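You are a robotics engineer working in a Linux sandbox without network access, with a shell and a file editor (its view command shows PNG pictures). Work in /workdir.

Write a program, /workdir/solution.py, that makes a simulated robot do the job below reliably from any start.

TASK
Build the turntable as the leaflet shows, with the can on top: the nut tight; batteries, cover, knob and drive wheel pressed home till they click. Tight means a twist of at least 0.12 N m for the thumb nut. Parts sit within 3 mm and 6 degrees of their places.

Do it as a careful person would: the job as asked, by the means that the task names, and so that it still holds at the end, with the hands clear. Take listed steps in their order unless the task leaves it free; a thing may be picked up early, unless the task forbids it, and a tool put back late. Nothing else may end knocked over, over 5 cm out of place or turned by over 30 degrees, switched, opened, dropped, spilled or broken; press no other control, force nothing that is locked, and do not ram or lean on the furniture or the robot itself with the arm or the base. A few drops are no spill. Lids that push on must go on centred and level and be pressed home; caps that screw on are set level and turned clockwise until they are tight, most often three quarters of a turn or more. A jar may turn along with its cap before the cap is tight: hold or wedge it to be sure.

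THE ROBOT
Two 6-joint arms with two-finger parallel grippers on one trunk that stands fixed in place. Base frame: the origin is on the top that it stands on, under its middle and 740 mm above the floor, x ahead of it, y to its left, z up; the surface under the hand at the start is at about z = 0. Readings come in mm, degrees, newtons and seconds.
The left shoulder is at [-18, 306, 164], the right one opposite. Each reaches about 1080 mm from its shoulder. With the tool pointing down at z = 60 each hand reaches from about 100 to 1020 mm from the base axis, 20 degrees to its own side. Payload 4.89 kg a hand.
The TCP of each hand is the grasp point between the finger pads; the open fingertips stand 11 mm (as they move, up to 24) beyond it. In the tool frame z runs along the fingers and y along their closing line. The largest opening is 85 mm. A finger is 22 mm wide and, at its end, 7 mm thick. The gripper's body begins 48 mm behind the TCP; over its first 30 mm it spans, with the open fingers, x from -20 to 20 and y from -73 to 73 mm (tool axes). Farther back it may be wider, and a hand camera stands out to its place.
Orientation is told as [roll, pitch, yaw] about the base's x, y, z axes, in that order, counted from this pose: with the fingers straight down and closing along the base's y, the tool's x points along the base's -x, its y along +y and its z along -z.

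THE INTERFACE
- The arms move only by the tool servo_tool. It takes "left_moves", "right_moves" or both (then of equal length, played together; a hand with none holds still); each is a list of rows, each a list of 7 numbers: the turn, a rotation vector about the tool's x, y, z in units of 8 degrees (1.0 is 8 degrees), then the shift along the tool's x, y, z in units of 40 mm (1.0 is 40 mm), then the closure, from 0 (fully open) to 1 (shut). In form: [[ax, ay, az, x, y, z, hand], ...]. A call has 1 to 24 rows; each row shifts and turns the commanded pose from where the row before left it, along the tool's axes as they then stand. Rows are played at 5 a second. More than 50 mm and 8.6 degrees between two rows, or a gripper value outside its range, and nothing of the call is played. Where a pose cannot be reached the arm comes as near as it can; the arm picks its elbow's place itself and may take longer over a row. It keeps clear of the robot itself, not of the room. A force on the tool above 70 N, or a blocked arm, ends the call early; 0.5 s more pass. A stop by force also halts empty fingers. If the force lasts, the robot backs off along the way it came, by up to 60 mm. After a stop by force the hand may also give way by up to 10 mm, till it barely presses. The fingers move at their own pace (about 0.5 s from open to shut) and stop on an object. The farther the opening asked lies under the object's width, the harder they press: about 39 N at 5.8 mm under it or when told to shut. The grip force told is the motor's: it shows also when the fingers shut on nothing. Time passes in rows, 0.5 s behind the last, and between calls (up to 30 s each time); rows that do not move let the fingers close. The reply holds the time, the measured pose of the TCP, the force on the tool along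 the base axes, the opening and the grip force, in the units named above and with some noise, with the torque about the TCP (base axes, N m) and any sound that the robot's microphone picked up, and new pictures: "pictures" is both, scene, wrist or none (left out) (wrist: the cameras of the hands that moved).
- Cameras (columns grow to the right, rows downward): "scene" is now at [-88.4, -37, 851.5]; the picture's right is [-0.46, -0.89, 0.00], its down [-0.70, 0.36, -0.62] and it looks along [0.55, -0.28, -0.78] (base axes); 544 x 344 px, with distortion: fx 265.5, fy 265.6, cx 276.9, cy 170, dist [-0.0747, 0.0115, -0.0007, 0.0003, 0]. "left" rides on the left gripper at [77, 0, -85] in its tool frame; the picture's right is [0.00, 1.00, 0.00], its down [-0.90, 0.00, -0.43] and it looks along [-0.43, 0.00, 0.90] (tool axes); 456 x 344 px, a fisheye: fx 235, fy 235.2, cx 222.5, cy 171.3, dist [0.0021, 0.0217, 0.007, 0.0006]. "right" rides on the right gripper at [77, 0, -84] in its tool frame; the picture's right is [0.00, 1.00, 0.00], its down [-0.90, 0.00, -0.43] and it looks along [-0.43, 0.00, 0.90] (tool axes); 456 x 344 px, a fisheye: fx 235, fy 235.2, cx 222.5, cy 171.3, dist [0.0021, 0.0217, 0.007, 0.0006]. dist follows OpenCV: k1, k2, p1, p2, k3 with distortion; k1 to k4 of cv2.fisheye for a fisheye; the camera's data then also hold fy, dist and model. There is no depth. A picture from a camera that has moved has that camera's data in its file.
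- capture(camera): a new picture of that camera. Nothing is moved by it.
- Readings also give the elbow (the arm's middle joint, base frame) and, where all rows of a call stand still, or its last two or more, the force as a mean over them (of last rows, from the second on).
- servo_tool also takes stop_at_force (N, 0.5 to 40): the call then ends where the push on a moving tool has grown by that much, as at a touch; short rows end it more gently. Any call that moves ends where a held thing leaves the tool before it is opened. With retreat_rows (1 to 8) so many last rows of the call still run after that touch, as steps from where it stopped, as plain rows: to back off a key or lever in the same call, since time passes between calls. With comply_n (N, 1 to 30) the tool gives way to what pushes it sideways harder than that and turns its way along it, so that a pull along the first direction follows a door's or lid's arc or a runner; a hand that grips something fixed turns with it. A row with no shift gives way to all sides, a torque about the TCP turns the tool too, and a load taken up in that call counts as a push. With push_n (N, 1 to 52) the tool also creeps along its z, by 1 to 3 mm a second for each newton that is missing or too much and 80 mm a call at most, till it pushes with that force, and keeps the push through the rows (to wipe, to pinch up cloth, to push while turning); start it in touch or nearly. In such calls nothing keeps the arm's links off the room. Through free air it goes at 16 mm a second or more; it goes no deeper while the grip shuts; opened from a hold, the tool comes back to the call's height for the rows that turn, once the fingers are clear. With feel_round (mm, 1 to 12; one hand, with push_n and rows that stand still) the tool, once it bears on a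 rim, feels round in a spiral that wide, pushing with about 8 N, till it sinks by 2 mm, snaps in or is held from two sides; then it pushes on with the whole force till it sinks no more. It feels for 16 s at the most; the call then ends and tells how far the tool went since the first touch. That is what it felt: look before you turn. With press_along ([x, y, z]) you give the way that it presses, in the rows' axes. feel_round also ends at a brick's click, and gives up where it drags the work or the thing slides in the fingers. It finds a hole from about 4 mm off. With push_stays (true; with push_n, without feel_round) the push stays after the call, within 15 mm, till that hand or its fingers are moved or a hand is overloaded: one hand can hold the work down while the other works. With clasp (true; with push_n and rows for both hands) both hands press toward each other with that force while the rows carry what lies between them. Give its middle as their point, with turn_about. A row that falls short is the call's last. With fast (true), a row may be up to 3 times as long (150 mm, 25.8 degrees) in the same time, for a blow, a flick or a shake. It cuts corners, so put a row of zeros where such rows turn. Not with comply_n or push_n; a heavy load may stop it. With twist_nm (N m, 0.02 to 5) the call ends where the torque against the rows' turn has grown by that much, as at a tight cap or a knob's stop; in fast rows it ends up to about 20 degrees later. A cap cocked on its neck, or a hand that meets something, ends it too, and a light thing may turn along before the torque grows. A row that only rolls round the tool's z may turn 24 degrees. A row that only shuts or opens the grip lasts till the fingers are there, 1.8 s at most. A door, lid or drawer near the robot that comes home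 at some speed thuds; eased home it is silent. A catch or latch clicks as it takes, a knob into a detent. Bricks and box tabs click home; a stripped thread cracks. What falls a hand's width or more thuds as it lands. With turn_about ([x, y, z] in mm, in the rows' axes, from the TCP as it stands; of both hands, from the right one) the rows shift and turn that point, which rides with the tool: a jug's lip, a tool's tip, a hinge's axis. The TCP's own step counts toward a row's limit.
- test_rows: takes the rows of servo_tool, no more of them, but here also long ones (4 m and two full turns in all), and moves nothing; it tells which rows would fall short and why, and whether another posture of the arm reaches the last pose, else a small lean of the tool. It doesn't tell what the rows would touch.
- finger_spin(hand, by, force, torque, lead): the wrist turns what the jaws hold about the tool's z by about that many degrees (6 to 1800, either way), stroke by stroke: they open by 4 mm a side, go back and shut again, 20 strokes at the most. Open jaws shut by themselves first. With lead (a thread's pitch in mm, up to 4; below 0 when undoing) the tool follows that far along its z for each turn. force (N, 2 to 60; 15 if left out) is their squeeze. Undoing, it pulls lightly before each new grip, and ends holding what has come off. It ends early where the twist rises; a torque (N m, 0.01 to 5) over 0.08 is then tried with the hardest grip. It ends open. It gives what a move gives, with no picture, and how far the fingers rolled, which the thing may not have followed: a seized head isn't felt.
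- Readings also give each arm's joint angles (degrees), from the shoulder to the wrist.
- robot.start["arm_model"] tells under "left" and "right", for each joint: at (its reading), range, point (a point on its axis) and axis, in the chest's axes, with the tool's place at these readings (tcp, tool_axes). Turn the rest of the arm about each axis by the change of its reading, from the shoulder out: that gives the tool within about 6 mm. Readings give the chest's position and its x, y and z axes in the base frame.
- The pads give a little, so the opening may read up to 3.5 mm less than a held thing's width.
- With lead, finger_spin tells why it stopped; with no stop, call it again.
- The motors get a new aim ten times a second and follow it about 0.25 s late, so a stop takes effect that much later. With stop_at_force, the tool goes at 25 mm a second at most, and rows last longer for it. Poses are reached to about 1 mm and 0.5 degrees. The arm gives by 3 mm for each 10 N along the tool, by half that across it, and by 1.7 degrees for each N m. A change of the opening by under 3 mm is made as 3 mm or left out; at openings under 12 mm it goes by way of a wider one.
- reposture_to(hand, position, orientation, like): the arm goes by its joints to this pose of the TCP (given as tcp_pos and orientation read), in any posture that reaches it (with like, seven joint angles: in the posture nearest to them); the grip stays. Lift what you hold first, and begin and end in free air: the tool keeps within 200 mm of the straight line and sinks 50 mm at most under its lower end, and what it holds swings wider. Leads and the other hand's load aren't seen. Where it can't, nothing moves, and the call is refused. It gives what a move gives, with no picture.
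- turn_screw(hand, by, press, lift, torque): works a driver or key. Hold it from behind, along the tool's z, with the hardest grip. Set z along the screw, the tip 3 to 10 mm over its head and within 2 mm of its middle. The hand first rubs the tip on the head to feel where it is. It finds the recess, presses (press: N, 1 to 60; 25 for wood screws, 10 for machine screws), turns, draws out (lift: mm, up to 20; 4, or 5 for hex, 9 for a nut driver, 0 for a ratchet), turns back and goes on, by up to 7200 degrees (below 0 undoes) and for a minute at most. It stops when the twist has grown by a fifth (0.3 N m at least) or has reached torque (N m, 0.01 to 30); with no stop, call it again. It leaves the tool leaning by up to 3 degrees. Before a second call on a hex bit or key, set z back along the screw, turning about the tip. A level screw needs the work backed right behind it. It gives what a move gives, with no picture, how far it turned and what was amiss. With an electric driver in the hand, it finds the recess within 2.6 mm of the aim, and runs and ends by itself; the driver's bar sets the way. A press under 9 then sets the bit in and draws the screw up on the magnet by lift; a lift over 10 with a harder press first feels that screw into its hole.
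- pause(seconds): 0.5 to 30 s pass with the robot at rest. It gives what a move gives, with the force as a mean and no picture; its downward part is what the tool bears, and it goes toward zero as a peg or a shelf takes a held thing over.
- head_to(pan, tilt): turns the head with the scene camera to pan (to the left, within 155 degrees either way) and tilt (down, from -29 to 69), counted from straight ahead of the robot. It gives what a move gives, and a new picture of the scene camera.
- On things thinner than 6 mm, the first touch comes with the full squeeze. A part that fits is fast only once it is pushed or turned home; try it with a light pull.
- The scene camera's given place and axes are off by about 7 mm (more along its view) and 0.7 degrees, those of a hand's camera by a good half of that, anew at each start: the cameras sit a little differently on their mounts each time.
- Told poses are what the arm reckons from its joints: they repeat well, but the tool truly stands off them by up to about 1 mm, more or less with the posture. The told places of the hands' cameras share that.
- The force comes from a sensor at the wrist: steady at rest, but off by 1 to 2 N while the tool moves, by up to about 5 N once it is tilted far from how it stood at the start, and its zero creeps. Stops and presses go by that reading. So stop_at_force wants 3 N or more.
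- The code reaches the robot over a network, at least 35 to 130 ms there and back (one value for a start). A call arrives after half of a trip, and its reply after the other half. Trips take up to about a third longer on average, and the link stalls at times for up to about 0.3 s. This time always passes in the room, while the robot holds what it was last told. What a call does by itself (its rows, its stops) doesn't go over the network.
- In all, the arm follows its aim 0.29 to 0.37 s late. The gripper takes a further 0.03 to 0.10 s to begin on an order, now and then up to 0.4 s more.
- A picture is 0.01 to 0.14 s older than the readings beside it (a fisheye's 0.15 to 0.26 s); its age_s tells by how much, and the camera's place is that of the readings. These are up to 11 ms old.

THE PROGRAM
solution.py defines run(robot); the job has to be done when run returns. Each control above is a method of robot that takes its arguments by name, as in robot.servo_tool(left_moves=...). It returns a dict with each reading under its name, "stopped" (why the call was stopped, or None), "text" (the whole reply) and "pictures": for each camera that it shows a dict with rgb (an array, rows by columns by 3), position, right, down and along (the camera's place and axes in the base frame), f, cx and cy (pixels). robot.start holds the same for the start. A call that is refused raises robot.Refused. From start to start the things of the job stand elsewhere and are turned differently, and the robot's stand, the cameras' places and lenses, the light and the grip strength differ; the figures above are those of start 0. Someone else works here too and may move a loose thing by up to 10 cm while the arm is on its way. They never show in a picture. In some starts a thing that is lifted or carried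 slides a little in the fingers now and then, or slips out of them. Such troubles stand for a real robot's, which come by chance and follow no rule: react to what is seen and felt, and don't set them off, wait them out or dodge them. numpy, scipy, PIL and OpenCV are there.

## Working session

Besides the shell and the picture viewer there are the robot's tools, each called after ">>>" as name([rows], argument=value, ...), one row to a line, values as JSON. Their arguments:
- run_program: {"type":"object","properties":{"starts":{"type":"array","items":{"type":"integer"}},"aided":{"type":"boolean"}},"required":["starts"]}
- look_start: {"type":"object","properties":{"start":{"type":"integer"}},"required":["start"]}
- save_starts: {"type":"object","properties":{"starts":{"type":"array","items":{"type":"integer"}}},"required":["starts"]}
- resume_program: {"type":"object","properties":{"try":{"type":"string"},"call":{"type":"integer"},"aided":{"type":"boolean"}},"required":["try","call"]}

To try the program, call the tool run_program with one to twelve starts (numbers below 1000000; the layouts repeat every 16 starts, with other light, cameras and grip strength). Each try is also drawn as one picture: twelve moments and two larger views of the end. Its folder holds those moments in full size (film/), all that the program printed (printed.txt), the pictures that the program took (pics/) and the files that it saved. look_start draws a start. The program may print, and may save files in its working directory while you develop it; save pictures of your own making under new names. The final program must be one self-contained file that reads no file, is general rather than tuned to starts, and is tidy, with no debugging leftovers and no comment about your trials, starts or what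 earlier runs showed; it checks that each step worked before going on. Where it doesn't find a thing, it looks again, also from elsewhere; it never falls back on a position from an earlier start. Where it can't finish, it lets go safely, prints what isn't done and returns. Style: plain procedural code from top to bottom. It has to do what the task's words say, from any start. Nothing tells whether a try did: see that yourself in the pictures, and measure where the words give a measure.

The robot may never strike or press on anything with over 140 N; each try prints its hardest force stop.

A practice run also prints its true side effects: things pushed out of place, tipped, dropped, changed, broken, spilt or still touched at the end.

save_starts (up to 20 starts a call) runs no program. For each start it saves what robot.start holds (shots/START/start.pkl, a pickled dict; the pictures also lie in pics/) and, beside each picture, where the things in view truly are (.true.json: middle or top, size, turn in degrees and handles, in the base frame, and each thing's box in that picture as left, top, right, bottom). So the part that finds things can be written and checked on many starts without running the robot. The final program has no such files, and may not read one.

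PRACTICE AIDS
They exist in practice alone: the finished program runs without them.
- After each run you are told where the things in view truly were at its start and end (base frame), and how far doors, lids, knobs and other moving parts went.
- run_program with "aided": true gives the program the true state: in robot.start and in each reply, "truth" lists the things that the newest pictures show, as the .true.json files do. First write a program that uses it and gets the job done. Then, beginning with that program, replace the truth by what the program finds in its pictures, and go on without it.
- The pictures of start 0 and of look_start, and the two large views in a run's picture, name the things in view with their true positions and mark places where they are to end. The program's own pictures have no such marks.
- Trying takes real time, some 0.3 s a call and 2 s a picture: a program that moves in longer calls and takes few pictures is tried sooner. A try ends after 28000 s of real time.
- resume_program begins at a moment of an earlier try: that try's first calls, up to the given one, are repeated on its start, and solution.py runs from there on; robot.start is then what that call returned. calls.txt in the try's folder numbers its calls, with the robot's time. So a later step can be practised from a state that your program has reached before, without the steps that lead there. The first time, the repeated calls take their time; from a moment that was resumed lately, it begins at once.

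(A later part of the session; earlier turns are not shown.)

```bash
cd /workdir && cat src/p4_survey.py src/p5_pick.py src/p6_seat.py
```

```text
# ---------------------------------------------------------------- surveying the table

LOOKOUTS = np.array([(200, -790, 300, 0, 20, 0), (430, -770, 300, 0, 20, 0), (400, -500, 300, 0, 10, 0),
                     (450, -220, 300, 0, 15, 0), (290, -220, 260, 0, 20, 0)], float)
OTHER_LOOKOUTS = LOOKOUTS[::-1] + (-50, 60, 0, 0, -10, 0)
WORK_AREA = (350, -520), (370, 480)


def view_from(pose):
    """A view from the pose, or from the nearest one that is clear of the wall, the things and the arm itself."""
    pose = np.array(pose, float)
    while 'leaflet' in rig.things and to_frame(rig.things['leaflet'], arm_points(pose, 85))[:, 1].max() > WALL - 13:
        pose = shifted(pose, -5 * heading(rig.things['leaflet'][2] + 90))
    while arm_margin(pose)[0] < 22 or headroom(pose) < 10:
        pose = shifted(pose, 5 * (UP if headroom(pose) < 10 else heading(polar(pose)[1])))
    travel(unwound(pose))
    return look()


def origin_of(place):
    return np.r_[place[:2], place[3]]


def seat_of(name):
    """Where the part belongs, as [x, y, yaw, z]."""
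    u, v, z, yaw = SEATS[name]
    base = rig.things['base']
    return np.r_[from_frame(base, [u, v, z])[:2], base[2] + yaw, z]


def bulk(name, origin):
    """Points round a part, for masking it in a view."""
    radius, height = SIZE[kind_of(name)]
    foot = -height if kind_of(name) in LYING else 0
    return origin + np.vstack([ring_outline(0, 0, z, radius + 1, 16)[0] for z in (foot, height)])


def vacant(name, place):
    """Whether no other known thing stands at the place."""
    for other, there in rig.things.items():
        u, v, _ = to_frame(there, origin_of(place))
        if other == 'leaflet':
            taken = abs(u) < 260 and v > -10
        elif other == 'base':
            taken = abs(u) < 140 and abs(v) < 88 and place[3] < DECK - 8
        else:
            radius = 18 if other == 'platter' and other in rig.fitted else SIZE[kind_of(other)][0]
            taken = other != name and np.hypot(u, v) < radius + 6
        if taken:
            return False
    return True


def yaws_of(name):
    return range(-180, 0, 15) if kind_of(name) in ('battery', 'roller', 'cover') else (0,)


def places_of(name, views, middle, span, cell, z):
    """The vacant places at a height that look like the part, as (score, [x, y, yaw, z]), best first."""
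    kind = kind_of(name)
    cell *= 2 if SIZE[kind][0] > 26 else 1
    peaks = spot(LOOKS[kind], views, middle, span, cell, yaws_of(name), z - LYING.get(kind, 0))
    return [(score, np.r_[place, z]) for score, place in peaks[:30] if score > 0.2 and vacant(name, np.r_[place, z])]


def find_parts(names, views):
    """Enter those of the parts that show in the views, each at its likeliest vacant place."""
    for kind in LOOKS:
        alike = [name for name in names if kind_of(name) == kind]
        for _, place in places_of(alike[0], views, *WORK_AREA, 2, LYING.get(kind, 0)) if alike else []:
            if alike and vacant(alike[0], place):
                rig.things[alike.pop(0)] = place


def find_base(views):
    """Find the base roughly; which way round it stands shows by its well, or is known."""
    peaks = spot(LOOKS['base'], views, *WORK_AREA, 4, range(-180, 0, 5))
    if not peaks or peaks[0][0] < 0.3:
        return False
    ways = peaks[0][1], peaks[0][1] + [0, 0, 180]
    view = min(views, key=lambda view: np.hypot(*(view.place[:2] - ways[0][:2])))
    well = box_outline(*WELL, DECK, 15, 18, 0, 3)[0]
    if 'base' in rig.things:
        rig.things['base'] = min(ways, key=lambda way: abs(wrap(way[2] - rig.things['base'][2])))
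    else:
        rig.things['base'] = min(ways, key=lambda way: sample(likeness(view, 'grey'), project(view, from_frame(way, well))).mean())
    fit_base([view], (8, 5, 3), np.r_[8, 8, 3, np.zeros(6)])
    return True


def base_in_place(view):
    """Fit the base afresh; returns whether it still stands about where it did."""
    view = SimpleNamespace(**{**vars(view), 'clear': view.clear.copy()})
    for name in rig.fitted:
        if kind_of(name) != 'battery':
            cover_up(view, bulk(name, origin_of(seat_of(name))))
    if rig.held:
        cover_up(view, bulk(rig.held.name, held_origin()))
    known = rig.things['base']
    share = fit_base([view], (5, 3, 2), np.r_[1, 1, 0.3, np.zeros(6)])
    note('base', round(share, 2), 10 * (rig.things['base'] - known))
    if share < 0.45:
        rig.things['base'] = known
    for name in rig.fitted:
        rig.things[name] = seat_of(name)
    return share >= 0.45


def follow_base():
    """Find the base again from high above; returns the view that showed it."""
    for u, v, z in ((0, 60, 310), (-40, 20, 340), (40, 40, 340)):
        base = rig.things['base']
        view = view_from(np.r_[from_frame(base, [u, v, z]), base[2] + 90, 15, 0])
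        if base_in_place(view) or find_base([view]) and base_in_place(view):
            return view
    raise Trouble('the base was not found again')


def find_leaflet(views):
    peaks = spot(LOOKS['leaflet'], views, *WORK_AREA, 4, range(-130, -49, 3))
    if peaks and peaks[0][0] > 0.4:
        rig.things['leaflet'] = peaks[0][1]


def calibrate():
    """Learn how the camera sits on the hand, from views of the base from all sides; returns whether that worked."""
    base = rig.things['base']
    views = [view_from(np.r_[from_frame(base, [u, v, z]), base[2] + yaw, pitch, 0]) for u, v, z, yaw, pitch in (
        (60, 0, 130, 0, 0), (40, -20, 130, -90, 0), (40, 20, 130, 180, 0), (50, 70, 130, 90, 25),
        (20, 30, 170, 90, 0), (0, 60, 290, 90, 15))]
    share = fit_base(views, (12, 8, 5, 3, 2, 2), np.array([8, 8, 3, 4, 4, 6, 0.5, 0.5, 0.5]))
    note('calibrate', round(share, 2), rig.things['base'])
    if share < 0.4:
        rig.mount = np.zeros(6)
    return share >= 0.4


def survey():
    """Find base, leaflet and parts, and learn from the base how the camera sits on the hand."""
    move(shifted(rig.pose, (310 - rig.pose[2]) * UP), rest=0)
    for lookouts in (LOOKOUTS, LOOKOUTS[::-1], OTHER_LOOKOUTS, LOOKOUTS):
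        rig.things = {}
        rig.views = [view_from(pose) for pose in lookouts]
        if find_base(rig.views):
            find_leaflet(rig.views)
            find_parts(['can', 'plinth'], rig.views)
            if calibrate():
                find_leaflet(rig.views)
                find_parts(SEATS, rig.views)
                note('survey', rig.things)
                return
    raise Trouble('the base was not made out')


def survey_again(lookouts):
    """Look over the table afresh; the parts that are not where they were count as strays."""
    rig.views = [follow_base()] + [view_from(pose) for pose in lookouts]
    find_leaflet(rig.views)
    loose = [name for name in SEATS if name not in rig.fitted]
    for name in loose:
        if name in rig.things and not places_of(name, rig.views, rig.things[name], 6, 2, rig.things[name][3]):
            del rig.things[name]
    missing = [name for name in loose if name not in rig.things]
    find_parts(missing, rig.views)
    rig.strays.update(missing)
    note('survey again', missing, {name: rig.things.get(name) for name in missing})


def outlined(name, view, place, tries=(0,)):
    """The place at which the part's outline fits a view best, near the given one and at its height."""
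    kind = kind_of(name)
    turns = [15 * UP] if len(yaws_of(name)) > 1 else []
    fits = [trace(kind, view, origin_of(place), level(place[2] + turn), [[9, 0, 0], [0, 9, 0]], turns) for turn in tries]
    _, origin, frame = max(fits, key=lambda fit: fit[0])
    return np.r_[origin[:2], np.degrees(np.arctan2(frame[1, 0], frame[0, 0])), place[3]]


# ---------------------------------------------------------------- taking a part

def grip_pose(name, place, yaw, pitch, roll):
    """The hand's pose that holds the part at a place."""
    width, tips, _ = GRIP[kind_of(name)]
    pose = unwound(np.r_[origin_of(place), yaw, pitch, roll])
    if kind_of(name) in LYING:
        return backed(shifted(pose, 0.1 * abs(pitch) * UP), finger_reach(width) + tips)
    return backed(shifted(pose, (tips + 3 + 0.15 * abs(pitch)) * UP), finger_reach(width) - 3)


def awkwardness(pose, opening, ignore):
    """A cost for reaching down to a pose; infinite where arm or hand would not be clear, or a like grip has failed."""
    margin, joint = arm_margin(pose)
    missed = any(np.linalg.norm((pose - miss)[:3]) < 20 and abs(wrap(pose[3] - miss[3], 180)) < 25 for miss in rig.misses)
    if margin < 3 or abs(joint) > 160 or missed:
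        return np.inf
    clearance = hand_room([backed(pose, back) for back in (0, 20, 45, 80)], opening, ignore)
    return np.inf if clearance < 1 else abs(joint) / 60 + max(0, 30 - margin) / 3 + max(0, 20 - clearance) / 2


def handiest(options, rise):
    """The cheapest of the (cost, pose) options that the arm reaches, down from above."""
    for cost, pose in sorted(options, key=lambda option: option[0])[:5]:
        if cost < np.inf and in_reach(column(pose, rise, 130 + rise)):
            return cost, pose
    return np.inf, None


def grips_at(name, place, pitch, turns, ignore):
    """The poses for holding the part at a place, with their costs."""
    kind = kind_of(name)
    poses = [unwound(grip_pose(name, place, place[2] + turn, pitch, roll))
             for turn in turns for roll in (range(-15, 16, 5) if kind in LYING else (0,))]
    return [(abs(pose[5]) + awkwardness(pose, GRIP[kind][0] + GRIP[kind][2], ignore), pose) for pose in poses]


def plan_grip(name):
    """Poses for taking the part and for seating it, with the same lean, so that it stays level; or None."""
    ways = dict(battery=[[0], [180]], cover=[[0], [180]], roller=[[0, 180]]).get(kind_of(name), [range(0, 360, 15)])
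    least, best = np.inf, None
    for pitch in (0,) if name == 'nut' else sorted(range(-35, 36, 5), key=abs):
        for turns in ways:
            if 1.5 * abs(pitch) < least:
                taking, first = handiest(grips_at(name, rig.things[name], pitch, turns, [name]), 0)
                seating, last = handiest(grips_at(name, seat_of(name), pitch, turns, [name, 'base', *rig.fitted]), 20)
                if 1.5 * abs(pitch) + taking + seating < least:
                    least, best = 1.5 * abs(pitch) + taking + seating, (first, last)
    note('plan', name, best)
    return best


def sight(name, view):
    """Find the part exactly in a close view."""
    known = rig.things[name]
    places = [place for score, place in places_of(name, [view], known, 24, 1.5, known[3]) if score > 0.25]
    if not places:
        raise Trouble(f'the {name} is not where it was')
    place = outlined(name, view, places[0], range(0, 180 if kind_of(name) == 'roller' else 1, 30))
    place[2] = known[2] + wrap(place[2] - known[2], 180)
    note('sight', name, place - known)
    if np.hypot(*(place - known)[:2]) > 12:
        raise Trouble(f'the {name} has been moved')
    rig.things[name] = place
    return place


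def offset_error():
    """By how much the arm stands off its commanded place, sideways."""
    return (measured() - rig.pose)[:3] * [1, 1, 0]


def held_origin():
    here = measured()
    return here[:3] + axes(here) @ rig.held.origin


def seize(name, pose, width, origin, frame):
    """Go down to the pose and grip the part."""
    rig.misses.append(pose)
    if play([shifted(pose, -offset_error())], step=3, rest=2, stop_at_force=12):
        note('blocked', rig.reading['stopped'], measured() - pose)
        if np.linalg.norm((measured() - pose)[:3]) > 3:
            raise Trouble(f'the fingers met something on the way down to the {name}')
        move(backed(measured(), 1.5))
    opening = rig.opening
    reached = set_opening(width - 7)
    note('grip', name, reached, rig.reading['right_gripper_force'], measured() - pose, force())
    if abs(reached - width) > 2.5:
        set_opening(opening)
        raise Trouble(f'the {name} was missed')
    here = measured()
    tool = axes(here)
    middle = origin + frame @ [0, 0, HOLD[kind_of(name)]]
    origin = origin - tool[:, 1] * ((middle - here[:3]) @ tool[:, 1])
    rig.held = SimpleNamespace(name=name, width=width, origin=(origin - here[:3]) @ tool, frame=tool.T @ frame)
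    rig.things.pop(name, None)
    rig.misses.clear()


def lift():
    move(shifted(rig.pose, 20 * UP), step=12, rest=1)


def take(name, pose, examined):
    """Grip the part with the hand turned about as in the pose; unless just examined, it is sighted on the way down."""
    kind = kind_of(name)
    width, tips, spare = GRIP[kind]
    clear = SIZE[kind][1] - tips + 10
    rig.opening = width + spare
    for go, back in ((travel, clear + 50), (move, clear)):
        go(backed(pose, back))
        before = rig.things[name]
        place = before if examined else sight(name, look())
        pose = grip_pose(name, place, pose[3] + place[2] - before[2], *pose[4:])
    move(backed(pose, clear - 7), rest=1)
    seize(name, pose, width, origin_of(place), level(pose[3] + 180 * round((place[2] - pose[3]) / 180)))


# ---------------------------------------------------------------- seating a part

# Heights above the seat: where the part is still clear of everything, and at most where it comes to rest unpressed.
DROP = dict(battery=(22, 10.5), knob=(17, 4), cover=(10, 2.2), motor=(23, 14), wheel=(14, 4), roller=(15, 8),
            bearing=(47, 35), platter=(36, 3), nut=(13, 7), plinth=(32, 3), can=(13, 3))

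# The push in newtons under which a part has to stand at its depth, unless it has clicked home before.
PUSH = dict(battery=50, knob=50, cover=50, wheel=50, motor=10, bearing=35, nut=3)


def over(place, pose, height):
    """The hand's pose, turned as given, that brings the held part to a height above a place."""
    pose = np.r_[0, 0, 0, pose[3:]]
    return shifted(pose, origin_of(place) + height * UP - axes(pose) @ rig.held.origin)


def check_grip(view):
    """Make sure that the held part shows where the fingers took it; after a fresh grip, touch alone decides.

    So it does for a roller, whose two ends are easily taken for each other.
    """
    name, origin = rig.held.name, held_origin()
    slide = trace(kind_of(name), view, origin, axes(view.pose) @ rig.held.frame, [10 * view.axes[:, 1]])[1] - origin
    note('slide', round(np.linalg.norm(slide) * (kind_of(name) != 'roller'), 1))
    if np.linalg.norm(slide) > 3.3 and name not in rig.slid and kind_of(name) != 'roller':
        rig.slid.add(name)
        raise Trouble(f'the {name} has slid in the fingers')


def sink(floor, unloaded):
    """Step down, giving way sideways, till the held part bears firmly; returns its height above the floor."""
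    stopped = None
    for _ in range(50):
        push = force() - unloaded
        height = held_origin()[2] - floor
        if stopped or push[2] > (5 if height > 2 else 2.5):
            note('  sunk', to_frame(rig.things['base'], held_origin()) - SEATS[rig.held.name][:3], push)
            return height
        if height < -5:
            break
        stopped = play([shifted(rig.pose, push * [0.15, 0.15, 0] - UP)], rest=2)
    raise Trouble(f'the {rig.held.name} found nothing to rest on')


def lower(pose):
    """Bring the held part down into its seat, feeling round for the way in where it meets a rim."""
    name = rig.held.name
    free, rest = DROP[kind_of(name)]
    turn = pose[3] - rig.things['base'][2]
    for last in (False, False, True):
        carry(over(seat_of(name), np.r_[pose[:3], rig.things['base'][2] + turn, pose[4:]], free + 12))
        view = look()
        check_grip(view)
        if base_in_place(view) or last:
            break
        follow_base()
    seat, pose = seat_of(name), np.r_[pose[:3], rig.things['base'][2] + turn, pose[4:]]
    move(over(seat, pose, free), step=10)
    unloaded = force()
    for aside in [0 * UP] + [radius * heading(angle + 45 * radius) for radius in (1, 2) for angle in range(0, 360, 60)]:
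        goal = shifted(over(seat, pose, min(rest, 11) + 1), aside - offset_error())
        play([np.r_[goal[:2], rig.pose[2] - 1, goal[3:]], goal], step=1.8, rest=2, stop_at_force=5)
        if sink(seat[3], unloaded) < rest:
            return
        move(shifted(measured(), 2.5 * UP), rest=1)
    raise Trouble(f'the {name} does not go into its seat')


def let_go():
    """Ease the push, open just enough and draw the hand up clear of the part."""
    held, rig.held = rig.held, None
    top = held_points(measured(), held)[:, 2].max()
    play([shifted(rig.pose, max(0.0, measured()[2] - rig.pose[2] - 0.4) * UP)])
    set_opening(held.width + (4 if kind_of(held.name) == 'battery' else 8))
    move(shifted(rig.pose, (top + 30 - arm_points(rig.pose, rig.opening)[:, 2].min()) * UP), step=15)


def touch_top(name):
    """Set the fingertips on the part in its seat, as upright as the arm can; returns the pose at which it is home."""
    kind = kind_of(name)
    set_opening(12 if kind == 'bearing' else 0)
    top = origin_of(seat_of(name)) + SIZE[kind][1] * UP
    for pitch in range(0, 31, 5):
        home = unwound(np.r_[top, polar(top)[1] if pitch else rig.pose[3], pitch, 0])
        tool = axes(home)
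        home = shifted(home, -tool @ [np.clip(-170 * tool[2, 0], -9, 9), 0, finger_reach(0)])
        way = [shifted(home, height * UP) for height in (DROP[kind][1] + 25, DROP[kind][1] + 6, -12)]
        if arm_margin(way[2])[0] > 3 and in_reach(way):
            break
    move(*way[:2])
    play([shifted(home, -3 * UP - offset_error())], step=1.8, stop_at_force=4)
    note('top', name, round(measured()[2] - home[2], 1), pitch)
    return home


def press(name):
    """Press the part home with the fingertips, till it clicks or bears firmly; returns whether it is at its depth."""
    kind = kind_of(name)
    unloaded = force()
    home = touch_top(name)
    for _ in range(40):
        height, push = measured()[2] - home[2], force() - unloaded
        done = abs(height) < 1.8 and push[2] > (min(10, PUSH[kind]) if rig.clicked else PUSH[kind])
        if done or push[2] > 54 or not -3 < height < DROP[kind][1] + 2.5:
            break
        if play([shifted(rig.pose, push * [0.05, 0.05, 0] - 2 * UP)], rest=1):
            break
    note('pressed', name, round(height, 1), push, rig.clicked)
    play([shifted(home, (DROP[kind][1] + 30) * UP)], rest=2)
    resync()
    return done


def screw_on():
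    """Turn the nut down till it is tight, and draw the hand up."""
    rig.held, rolled, tight = None, 0.0, False
    while not tight and rolled < 2700:
        take_reading(rig.robot.finger_spin(hand='right', by=min(1440, 2760 - rolled), force=20, torque=0.2, lead=1.0))
        resync()
        note([line for line in rig.reading['text'].split('\n') if not line.startswith(('left', 'right_', 'chest', 'head'))], rig.pose)
        rolled += max(100.0, abs(rig.reading['fingers rolled']))
        tight = 'rose to the torque' in str(rig.reading['stopped'])
    set_opening(GRIP['nut'][0] + 12)
    move(shifted(rig.pose, 40 * UP), step=15)
    if not tight:
        raise Trouble('the nut did not come tight')


def in_seat(name):
    """Whether the part shows in its seat, seen from above it."""
    kind = kind_of(name)
    set_opening(50)
    view = look()
    base_in_place(view)
    seat = seat_of(name)
    colours = [patch for patch in LOOKS[kind] if not patch[0].startswith(('not', 'table'))]
    peaks = spot(colours, [view], seat, 0, 1.5, seat[2:3], seat[3] - LYING.get(kind, 0))
    error = outlined(name, view, seat) - seat
    note('in seat', name, [round(float(score), 2) for score, _ in peaks], error[:2], wrap(error[2], 180))
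    return bool(peaks) and peaks[0][0] > 0.4 and np.hypot(*error[:2]) < dict(battery=10, roller=4).get(kind, 2.5)
```

```bash
cd /workdir && cat src/p6_stray.py src/p6_begin.py src/p7_run.py src/dev.py exp/r1.py exp/r2.py
```

```text
# ---------------------------------------------------------------- finding a stray part

def plausible(kind, middle, foot):
    """Whether a part can lie there: before the leaflet, low unless on the base, and not where one of like size is."""
    for other, place in rig.things.items():
        u, v, z = to_frame(place, middle)
        if other == 'base':
            hollow = max(abs([u, v] - WELL) - [27, 31]) < 0 or np.hypot(*([u, v] - SOCKET)) < 13
            aside = max(abs(u) - 140, abs(v) - 88)
            fine = -4 < foot < (95 if aside < 10 else BOARD + 6) and (aside > -2 or z > DECK + 2 or hollow)
        elif other == 'leaflet':
            fine = v < (0 if abs(u) < 215 else WALL - 30)
        else:
            other = kind_of(other)
            fine = (np.hypot(u, v) > RADII.get(other, SIZE[other][0]) + 2 or abs(z - place[3] - HOLD[other]) > 17
                    or not 0.55 < SIZE[other][0] / SIZE[kind][0] < 1.8)
        if not fine:
            return False
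    return polar(middle)[0] > 75 and polar(middle)[1] < 90


def stray_points(name, views, middle, span, near):
    """Where the middle of the part may be, at any height and however it lies; the likeliest and nearest first."""
    kind, found, points = kind_of(name), [], []
    radius = RADII.get(kind, 0)
    ways = [(LOOKS[kind], radius - LYING.get(kind, 0), radius + HOLD[kind])]
    ways += [(looks, 0, SIZE[kind][0]) for looks in LOOKS_TIPPED.get(kind, [])]
    for floor, (looks, lift, rise) in itertools.product((0, BOARD, 20, DECK, 44, 57, SEATS[name][2] - radius), ways):
        for score, place in spot(looks, views, middle, span, 2 + 2 * (max(SIZE[kind]) > 41), yaws_of(name), floor + lift)[:30]:
            point = np.r_[place[:2], floor + rise]
            if score > 0.12 and plausible(kind, point, floor):
                found.append((score / (100 + np.hypot(*(point[:2] - near[:2]))), point))
    for _, point in sorted(found, key=lambda peak: -peak[0]):
        if all(np.hypot(*(point - other)[:2]) > 25 for other in points):
            points.append(point)
    return points


def examine(name, point):
    """Look at a point from four sides; returns how well the part shows there, its origin and its axes."""
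    kind = kind_of(name)
    height = point[2] + max(2 * SIZE[kind][0], SIZE[kind][1]) + 25
    yaws = polar(point)[1] + np.array([-160, -70, 20, 110])
    views = [view_from(np.r_[(point - 25 * heading(yaw))[:2], height, yaw, 0, 0]) for yaw in yaws]
    for view, (other, place) in itertools.product(views, rig.things.items()):
        if kind_of(other) == kind:
            cover_up(view, origin_of(place) + hull(kind) @ level(place[2]).T)
    fits = []
    for middle in stray_points(name, views, point, 40, point)[:2] or [point]:
        score, origin, frame = attitude(kind, views, middle)
        foot = (origin + hull(kind) @ frame.T)[:, 2].min()
        note('examine', name, middle, round(float(score), 2), origin, (100 * axis_of(name, frame)).round())
        fits.append((score * plausible(kind, origin + HOLD[kind] * frame[:, 2], foot), origin, frame))
    return max(fits, key=lambda fit: fit[0])


def search(name):
    """Find a part that is not where it was last seen, and enter its place; returns its origin and axes."""
    kind, near = kind_of(name), rig.things.get(name, rig.pose)
    set_opening(85)
    for lookouts in (LOOKOUTS, OTHER_LOOKOUTS):
        survey_again(lookouts)
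        rig.things.pop(name, None)
        fits = [(0, None, None)]
        for point in stray_points(name, rig.views, *WORK_AREA, near)[:4]:
            if fits[-1][0] < (0.3 if kind == 'motor' else 0.5):
                fits.append(examine(name, point))
        score, origin, frame = max(fits, key=lambda fit: fit[0])
        if score > (0.2 if kind in ('motor', 'bearing') else 0.4):
            yaw = np.degrees(np.arctan2(frame[1, 0], frame[0, 0]))
            rests = np.r_[np.array([0, BOARD, DECK, SEATS['plinth'][2]]) + RADII.get(kind, 0), LYING.get(kind, 0)]
            rest = rests[np.argmin(abs(rests - origin[2]))]
            rig.things[name] = np.r_[origin[:2], yaw if kind == 'battery' else wrap(yaw + 90, 180) - 90,
                                     rest if abs(origin[2] - rest) < 1.8 + SIZE[kind][0] / 30 else origin[2]]
            return origin, frame
    rig.things[name] = np.r_[near[:2], 0, 0]
    raise Trouble(f'the {name} was not found')


# ---------------------------------------------------------------- setting a stray part right

def bare_place(name):
    """A bare spot of the table near the hand, at a handy distance from the arm and well away from all things."""
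    radius = max(SIZE[kind_of(name)][0], SIZE[kind_of(name)][1] / 2)
    places = []
    for score, place in spot([('table', 0, 0, radius + 35)], rig.views, *WORK_AREA, 8):
        point = np.r_[place[:2], 0]
        space = min(aside.min() for aside, _ in surroundings(point[None], radius, [name]))
        if score > 0.8 and space > 20 and 330 < polar(point)[0] < 600:
            places.append((np.hypot(*(point - rig.pose[:3])[:2]) - 8 * min(space, 90), point))
    if not places:
        raise Trouble('there is no bare spot on the table')
    return min(places, key=lambda option: option[0])[1]


def axis_of(name, frame):
    return frame[:, 0 if kind_of(name) in LYING else 2]


def resting(held, tool, point):
    """The pose, with the given axes, at which the held part or a fingertip rests on the table at a point."""
    pose = pose_with(tool)
    load = held_points(pose, held)
    lowest = min(load[:, 2].min(), arm_points(pose, held.width)[:, 2].min())
    return unwound(shifted(pose, point - np.r_[load[:, :2].mean(axis=0), lowest]))


def setting_pose(held, tool, point):
    """Cost and pose for setting the held part down, turned so that the hand can well take it again."""
    options = []
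    for turn in range(0, 360, 20):
        pose = resting(held, level(turn) @ tool, point)
        others = [resting(held, level(turn + 180) @ tool * flip, point) for flip in ([1, 1, 1], [-1, -1, 1])]
        cost, *again = (awkwardness(other, held.width + 8, [held.name]) for other in [pose] + others)
        frame = axes(pose) @ held.frame
        if kind_of(held.name) in ('battery', 'cover'):
            cost += 40 * (1 + frame[1, 0])
        elif kind_of(held.name) not in LYING:
            cost += 15 * (1 - frame[:, 2] @ heading(polar(point)[1]))
        options.append((cost + min(*again, 40), pose))
    return handiest(options, 20)


def set_down(pose):
    """Set the held part on the table."""
    if pose is None:
        raise Trouble(f'no way was found to set the {rig.held.name} down')
    carry(shifted(pose, 14 * UP))
    unloaded = force()
    play([shifted(pose, UP)], step=1.8, rest=2, stop_at_force=5)
    sink((pose[:3] + axes(pose) @ rig.held.origin)[2], unloaded)
    let_go()


def turning_grips(name, origin, frame, turn):
    """Grips in which the fingertips stay clear of the table both before and after a turn, as (cost, pose, held)."""
    kind, axis = kind_of(name), axis_of(name, frame)
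    if kind == 'cover':
        lines = [frame[:, 1]]
    elif abs(axis[2]) > 0.98:
        lines = [np.cross(heading(angle), axis) for angle in range(0, 180, 15)]
    else:
        lines = [np.cross(UP, axis)]
    middle = origin + frame @ [0, 0, HOLD[kind]]
    floors = [((origin + hull(kind) @ frame.T - middle) @ way.T)[:, 2].min() for way in (np.eye(3), turn)]
    grips = []
    for line, width in [(line, GRIP[kind][0]) for line in lines] + [(axis, LENGTH.get(kind))] * (kind in LENGTH):
        for side, pitch in itertools.product((-1, 1), range(-60, 61, 5)):
            y = side * line / np.linalg.norm(line)
            x = np.cross(UP, y)
            if abs(y[2]) > 0.6:
                continue
            z = Rotation.from_rotvec(pitch * y, degrees=True).apply(np.cross(x, y) / np.linalg.norm(x))
            tool = np.array([np.cross(y, z), y, z]).T
            leans = -tool[2, 2], -(turn @ tool)[2, 2]
            if min(leans) < 0.49:
                continue
            tips = np.array([(a, b, 0) for a in (-11, 11) for b in (-width / 2 - 7, width / 2 + 7)])
            for aside in range(-9, 10, 3):
                for depth in range(14, -1, -1):
                    corners = (tips + [aside, 0, depth]) @ tool.T
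                    clear = corners[:, 2].min() - floors[0], (corners @ turn.T)[:, 2].min() - floors[1]
                    if clear[0] > 1 and clear[1] > -3 and (corners @ frame)[:, 2].min() + HOLD[kind] > PLATE.get(kind, -99):
                        pose = unwound(shifted(pose_with(tool), middle + tool @ [aside, 0, depth - finger_reach(width)]))
                        held = SimpleNamespace(name=name, width=width, origin=(origin - pose[:3]) @ tool, frame=tool.T @ frame)
                        cost = 30 * (1 - min(leans)) + abs(aside) / 2 + 2 * max(0, 5 - depth) + 8 * (line is axis) - min(0, clear[1])
                        grips.append((cost, pose, held))
                        break
    return grips


def set_right(name, origin, frame):
    """Take the part as it lies and set it on a bare spot, turned as far toward upright as one grip allows."""
    axis, point = axis_of(name, frame), bare_place(name)
    tilt = np.degrees(np.arccos(np.clip(axis[2], -1, 1)))
    for wanted in (90,) if kind_of(name) in LYING else (0 if tilt < 105 else 90, 90 * round(tilt / 90)):
        hinges = [np.cross(axis, UP)] if abs(axis[2]) < 0.98 else [heading(angle) for angle in range(0, 360, 30)]
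        options = []
        for hinge in hinges:
            goal = Rotation.from_rotvec(-wanted * hinge / np.linalg.norm(hinge), degrees=True).apply(UP)
            turn = Rotation.align_vectors([goal], [axis])[0].as_matrix()
            options += [(cost, pose, held, turn) for cost, pose, held in turning_grips(name, origin, frame, turn)]
        note('set right', name, round(tilt), wanted, len(options))
        options = [(cost + awkwardness(pose, held.width + 8, [name]), pose, held, turn)
                   for cost, pose, held, turn in sorted(options, key=lambda option: option[0])[:1500]]
        for cost, pose, held, turn in sorted(options, key=lambda option: option[0])[:12]:
            last = setting_pose(held, turn @ axes(pose), point)[1] if cost < np.inf else None
            if last is not None and in_reach(column(pose, 0, 130)):
                note('  grip', round(cost, 1), pose, last, held.origin, held.width)
                rig.opening = held.width + 8
                back = 10 - ((held_points(pose, held) - pose[:3]) @ axes(pose)[:, 2]).min() + 24
                travel(backed(pose, back + 30))
                move(backed(pose, back))
                seize(name, pose, held.width, origin, frame)
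                lift()
                set_down(last)
                return
    rig.misses.clear()
    raise Trouble(f'no way was found to take the {name} as it lies')


# ---------------------------------------------------------------- the job

# From this distance from the arm's foot on, the upright hand reaches down anywhere.
ELBOW_ROOM = 224.0


def at_seat(name):
    """Whether the part was last seen in its seat; the nut also where it is on its thread."""
    error = rig.things[name] - seat_of(name)
    askew = len(yaws_of(name)) > 1 and abs(wrap(error[2], 180)) > 15
    return np.hypot(*error[:2]) < 3 and abs(error[3]) < (8 if name == 'nut' else 3) and not askew


def draw_base_out():
    """Draw the base a little away from the arm by its spindle, so that the hand can stand upright over that."""
    spindle = from_frame(rig.things['base'], [*SPINDLE, 66])
    distance, angle = polar(spindle)
    pose = unwound(backed(np.r_[spindle, angle, 25, 0], 22))
    rig.opening = 52
    travel(backed(pose, 70))
    if base_in_place(look()) and not play([pose], step=5, rest=1, stop_at_force=12):
        set_opening(0)
        play([shifted(rig.pose, (ELBOW_ROOM + 15 - distance) * heading(angle))], step=3, rest=2, stop_at_force=30)
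        note('drawn', distance, force())
        set_opening(52)
    move(backed(rig.pose, 60), step=15)
    follow_base()


def advance(name):
    """Take the next step with a part, as it lies now; returns whether it is then home."""
    stray = name in rig.strays or name not in rig.things
    origin, frame = search(name) if stray else (origin_of(rig.things[name]), level(rig.things[name][2]))
    rig.strays.add(name)
    spindle = seat_of('nut')
    if 'nut' not in rig.fitted and polar(spindle)[0] < ELBOW_ROOM and np.hypot(*(origin[:2] - spindle[:2])) > 90:
        draw_base_out()
    rise = axis_of(name, frame)[2]
    lies_right = abs(rise) < 0.17 if kind_of(name) in LYING else rise > 0.99
    there = lies_right and at_seat(name)
    if name == 'nut' or not there:
        poses = lies_right and plan_grip(name)
        if not poses:
            set_right(name, origin, frame)
            return False
        take(name, poses[0], stray)
        if not there:
            lift()
            rig.clicked = False
            lower(poses[1])
        if name == 'nut':
            screw_on()
        else:
            let_go()
    rig.things[name] = seat_of(name)
    rig.fitted.add(name)
    return (kind_of(name) not in PUSH or press(name)) and (there or in_seat(name))


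def free_hand():
    """Lift the hand out of where it is, and set down what it holds."""
    resync()
    if rig.held:
        move(shifted(rig.pose, max(5.0, -headroom(rig.pose)) * UP), step=8)
        set_down(setting_pose(rig.held, axes(rig.pose), bare_place(rig.held.name))[1])
    else:
        play([backed(rig.pose, max(20.0, 10 - headroom(rig.pose)))], step=15, rest=2)
        resync()


def fit(name):
    """Fit one part, and check it; where a step fails, look again and go on from what is seen."""
    troubled = False
    for _ in range(10):
        try:
            if troubled:
                free_hand()
            troubled = False
            if advance(name):
                return
            note('NOT HOME', name)
        except (Trouble, rig.robot.Refused) as trouble:
            print(f'Trouble: {trouble}.')
            note('TROUBLE', trouble, rig.pose)
            troubled = True
        rig.fitted.discard(name)
    raise Trouble(f'the {name} could not be fitted')


def begin(robot):
    start = robot.start
    rig.robot, rig.reading, rig.clicked = robot, start, False
    rig.things, rig.fitted, rig.strays, rig.slid, rig.held = {}, set(), set(), set(), None
    rig.mount, rig.table, rig.misses = np.zeros(6), None, []
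    rig.opening, rig.pose, rig.trust = 85.0, measured(), 4
    rig.shoulder = np.array(start['arm_model']['right']['point'][0]) + start['chest position']
    park_left_arm(start)


def let_go_safely():
    """Set down what the hand holds, where it is if there is no better place, and draw the hand up."""
    try:
        free_hand()
    except (Trouble, rig.robot.Refused):
        if rig.held:
            width, rig.held = rig.held.width, None
            play([shifted(rig.pose, -rig.pose[2] * UP)], step=4, stop_at_force=4)
            set_opening(width + 8)
        play([backed(rig.pose, 80)], step=15)


def run(robot):
    begin(robot)
    try:
        survey()
        for name in SEATS:
            fit(name)
        play([shifted(rig.pose, 60 * UP)])
        print('The turntable is built, with the can on top.')
    except (Trouble, robot.Refused) as trouble:
        let_go_safely()
        print(f'Stopped: {trouble}. Not fitted: {", ".join(name for name in SEATS if name not in rig.fitted)}.')

# ---- dev
import pickle
np.set_printoptions(precision=1,suppress=True,linewidth=200)
DEV=SimpleNamespace(shots=[],log=open('log.txt','w'),truth=None,tag='')
def note(*a):
    print('[%d]'%len(DEV.shots),*a,file=DEV.log,flush=True)
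def look():
    r=rig.robot.capture(camera='right'); DEV.truth=r.get('truth')
    held=getattr(rig,'held',None)
    DEV.shots.append(dict(tag=DEV.tag,pic=r['pictures']['right'],pose=measured(),opening=rig.reading['right_opening'],truth=r.get('truth'),mount=rig.mount.copy(),things={k:v.copy() for k,v in rig.things.items()},held=held and dict(vars(held)),fitted=list(rig.fitted)))
    return view_of(r['pictures']['right'],measured(),rig.reading['right_opening'])
def dsave():
    for s in DEV.shots: s['pic']=dict(s['pic'],rgb=cv2.imencode('.jpg',s['pic']['rgb'][:,:,::-1],[cv2.IMWRITE_JPEG_QUALITY,97,cv2.IMWRITE_JPEG_SAMPLING_FACTOR,0x111111])[1])
    pickle.dump(DEV.shots,open('shots.pkl','wb'))
_take_reading=take_reading
def take_reading(reading):
    _take_reading(reading)
    extra={k:v for k,v in reading.items() if 'sound' in k or 'hear' in k or 'micro' in k}
    if extra and any(extra.values()): note('SOUND',extra)
    if reading['stopped'] and 'as was asked' not in reading['stopped']: note('STOPPED',reading['stopped'])
_search=search
def search(name):
    try: return _search(name)
    except Trouble as e:
        DEV.lost=getattr(DEV,'lost',0)+1
        if DEV.lost>=2: raise SystemError(str(e))
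        raise
def run(robot):
    begin(robot)
    try:
        survey()
        for name in SEATS:
            DEV.tag=name
            fit(name)
        move(shifted(rig.pose,60*UP))
        print('done')
    except (Trouble,SystemError) as e: print('FAILED',e,rig.pose); note('FAILED',e)
    finally: dsave()
# full build with forced drops (practice only)
import random
_carry=carry
DROPS=dict(left=0,count={})
def carry(goal):
    name=rig.held.name
    if DROPS['left']>0 and np.hypot(*(goal-rig.pose)[:2])>60 and np.hypot(*(goal[:2]-seat_of(name)[:2]))<40:
        DROPS['left']-=1
        _,way=min((low_way(goal,b) for b in range(-200,151,50)),key=lambda o:o[0])
        steps=in_steps(list(way),6)
        def out(p):
            u,v,_=to_frame(rig.things['base'],p[:3]+axes(p)@rig.held.origin); return max(abs(u)-140,abs(v)-88)
        edge=next((i for i,p in enumerate(steps) if out(p)<0),0)
        mode=RNG.choice(MODES)
        k={'edge':edge+RNG.randint(-2,0),'deck':RNG.randint(edge,len(steps)-1),'any':RNG.randint(0,len(steps)-1)}[mode]
        k=max(1,min(k,len(steps)-1))
        j=max(1,k-8); move(*steps[:j],step=9,rest=0)
        rest=in_steps(steps[j:k+3],9); rest+=[rest[-1]]*max(0,4-len(rest)); rows=rows_through(rest); w=rig.held.width
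        note('FORCED DROP',name,mode,steps[k][:3]+axes(steps[k])@rig.held.origin,round(out(steps[k])))
        for r in rows[-3:]: r[6]=1-(w+12)/85
        rig.held=None; rig.opening=w+12; take_reading(rig.robot.servo_tool(right_moves=rows)); resync()
        raise Trouble(f'the {name} was dropped on purpose')
    _carry(goal)
def run(robot):
    global RNG,MODES
    RNG=random.Random(int(robot.start['pictures']['right']['rgb'].sum())+SEED); MODES=['edge','deck','deck']; SKIP=[]
    begin(robot)
    try:
        survey()
        for name in SEATS:
            DEV.tag=name
            DROPS['left']=int(RNG.random()<P and name not in ('roller 2','roller 3'))
            DEV.lost=0
            try: fit(name)
            except (Trouble,SystemError) as e:
                print('GAVE UP',name,e); note('GAVE UP',name,e)
                if name in ('motor','platter','plinth','can'): raise
                free_hand(); rig.things.pop(name,None); SKIP.append(name)
        move(shifted(rig.pose,60*UP))
        print('done')
    except (Trouble,SystemError) as e: print('FAILED',e,rig.pose); note('FAILED',e)
    finally: dsave()
SEED=1; P=0.75
```

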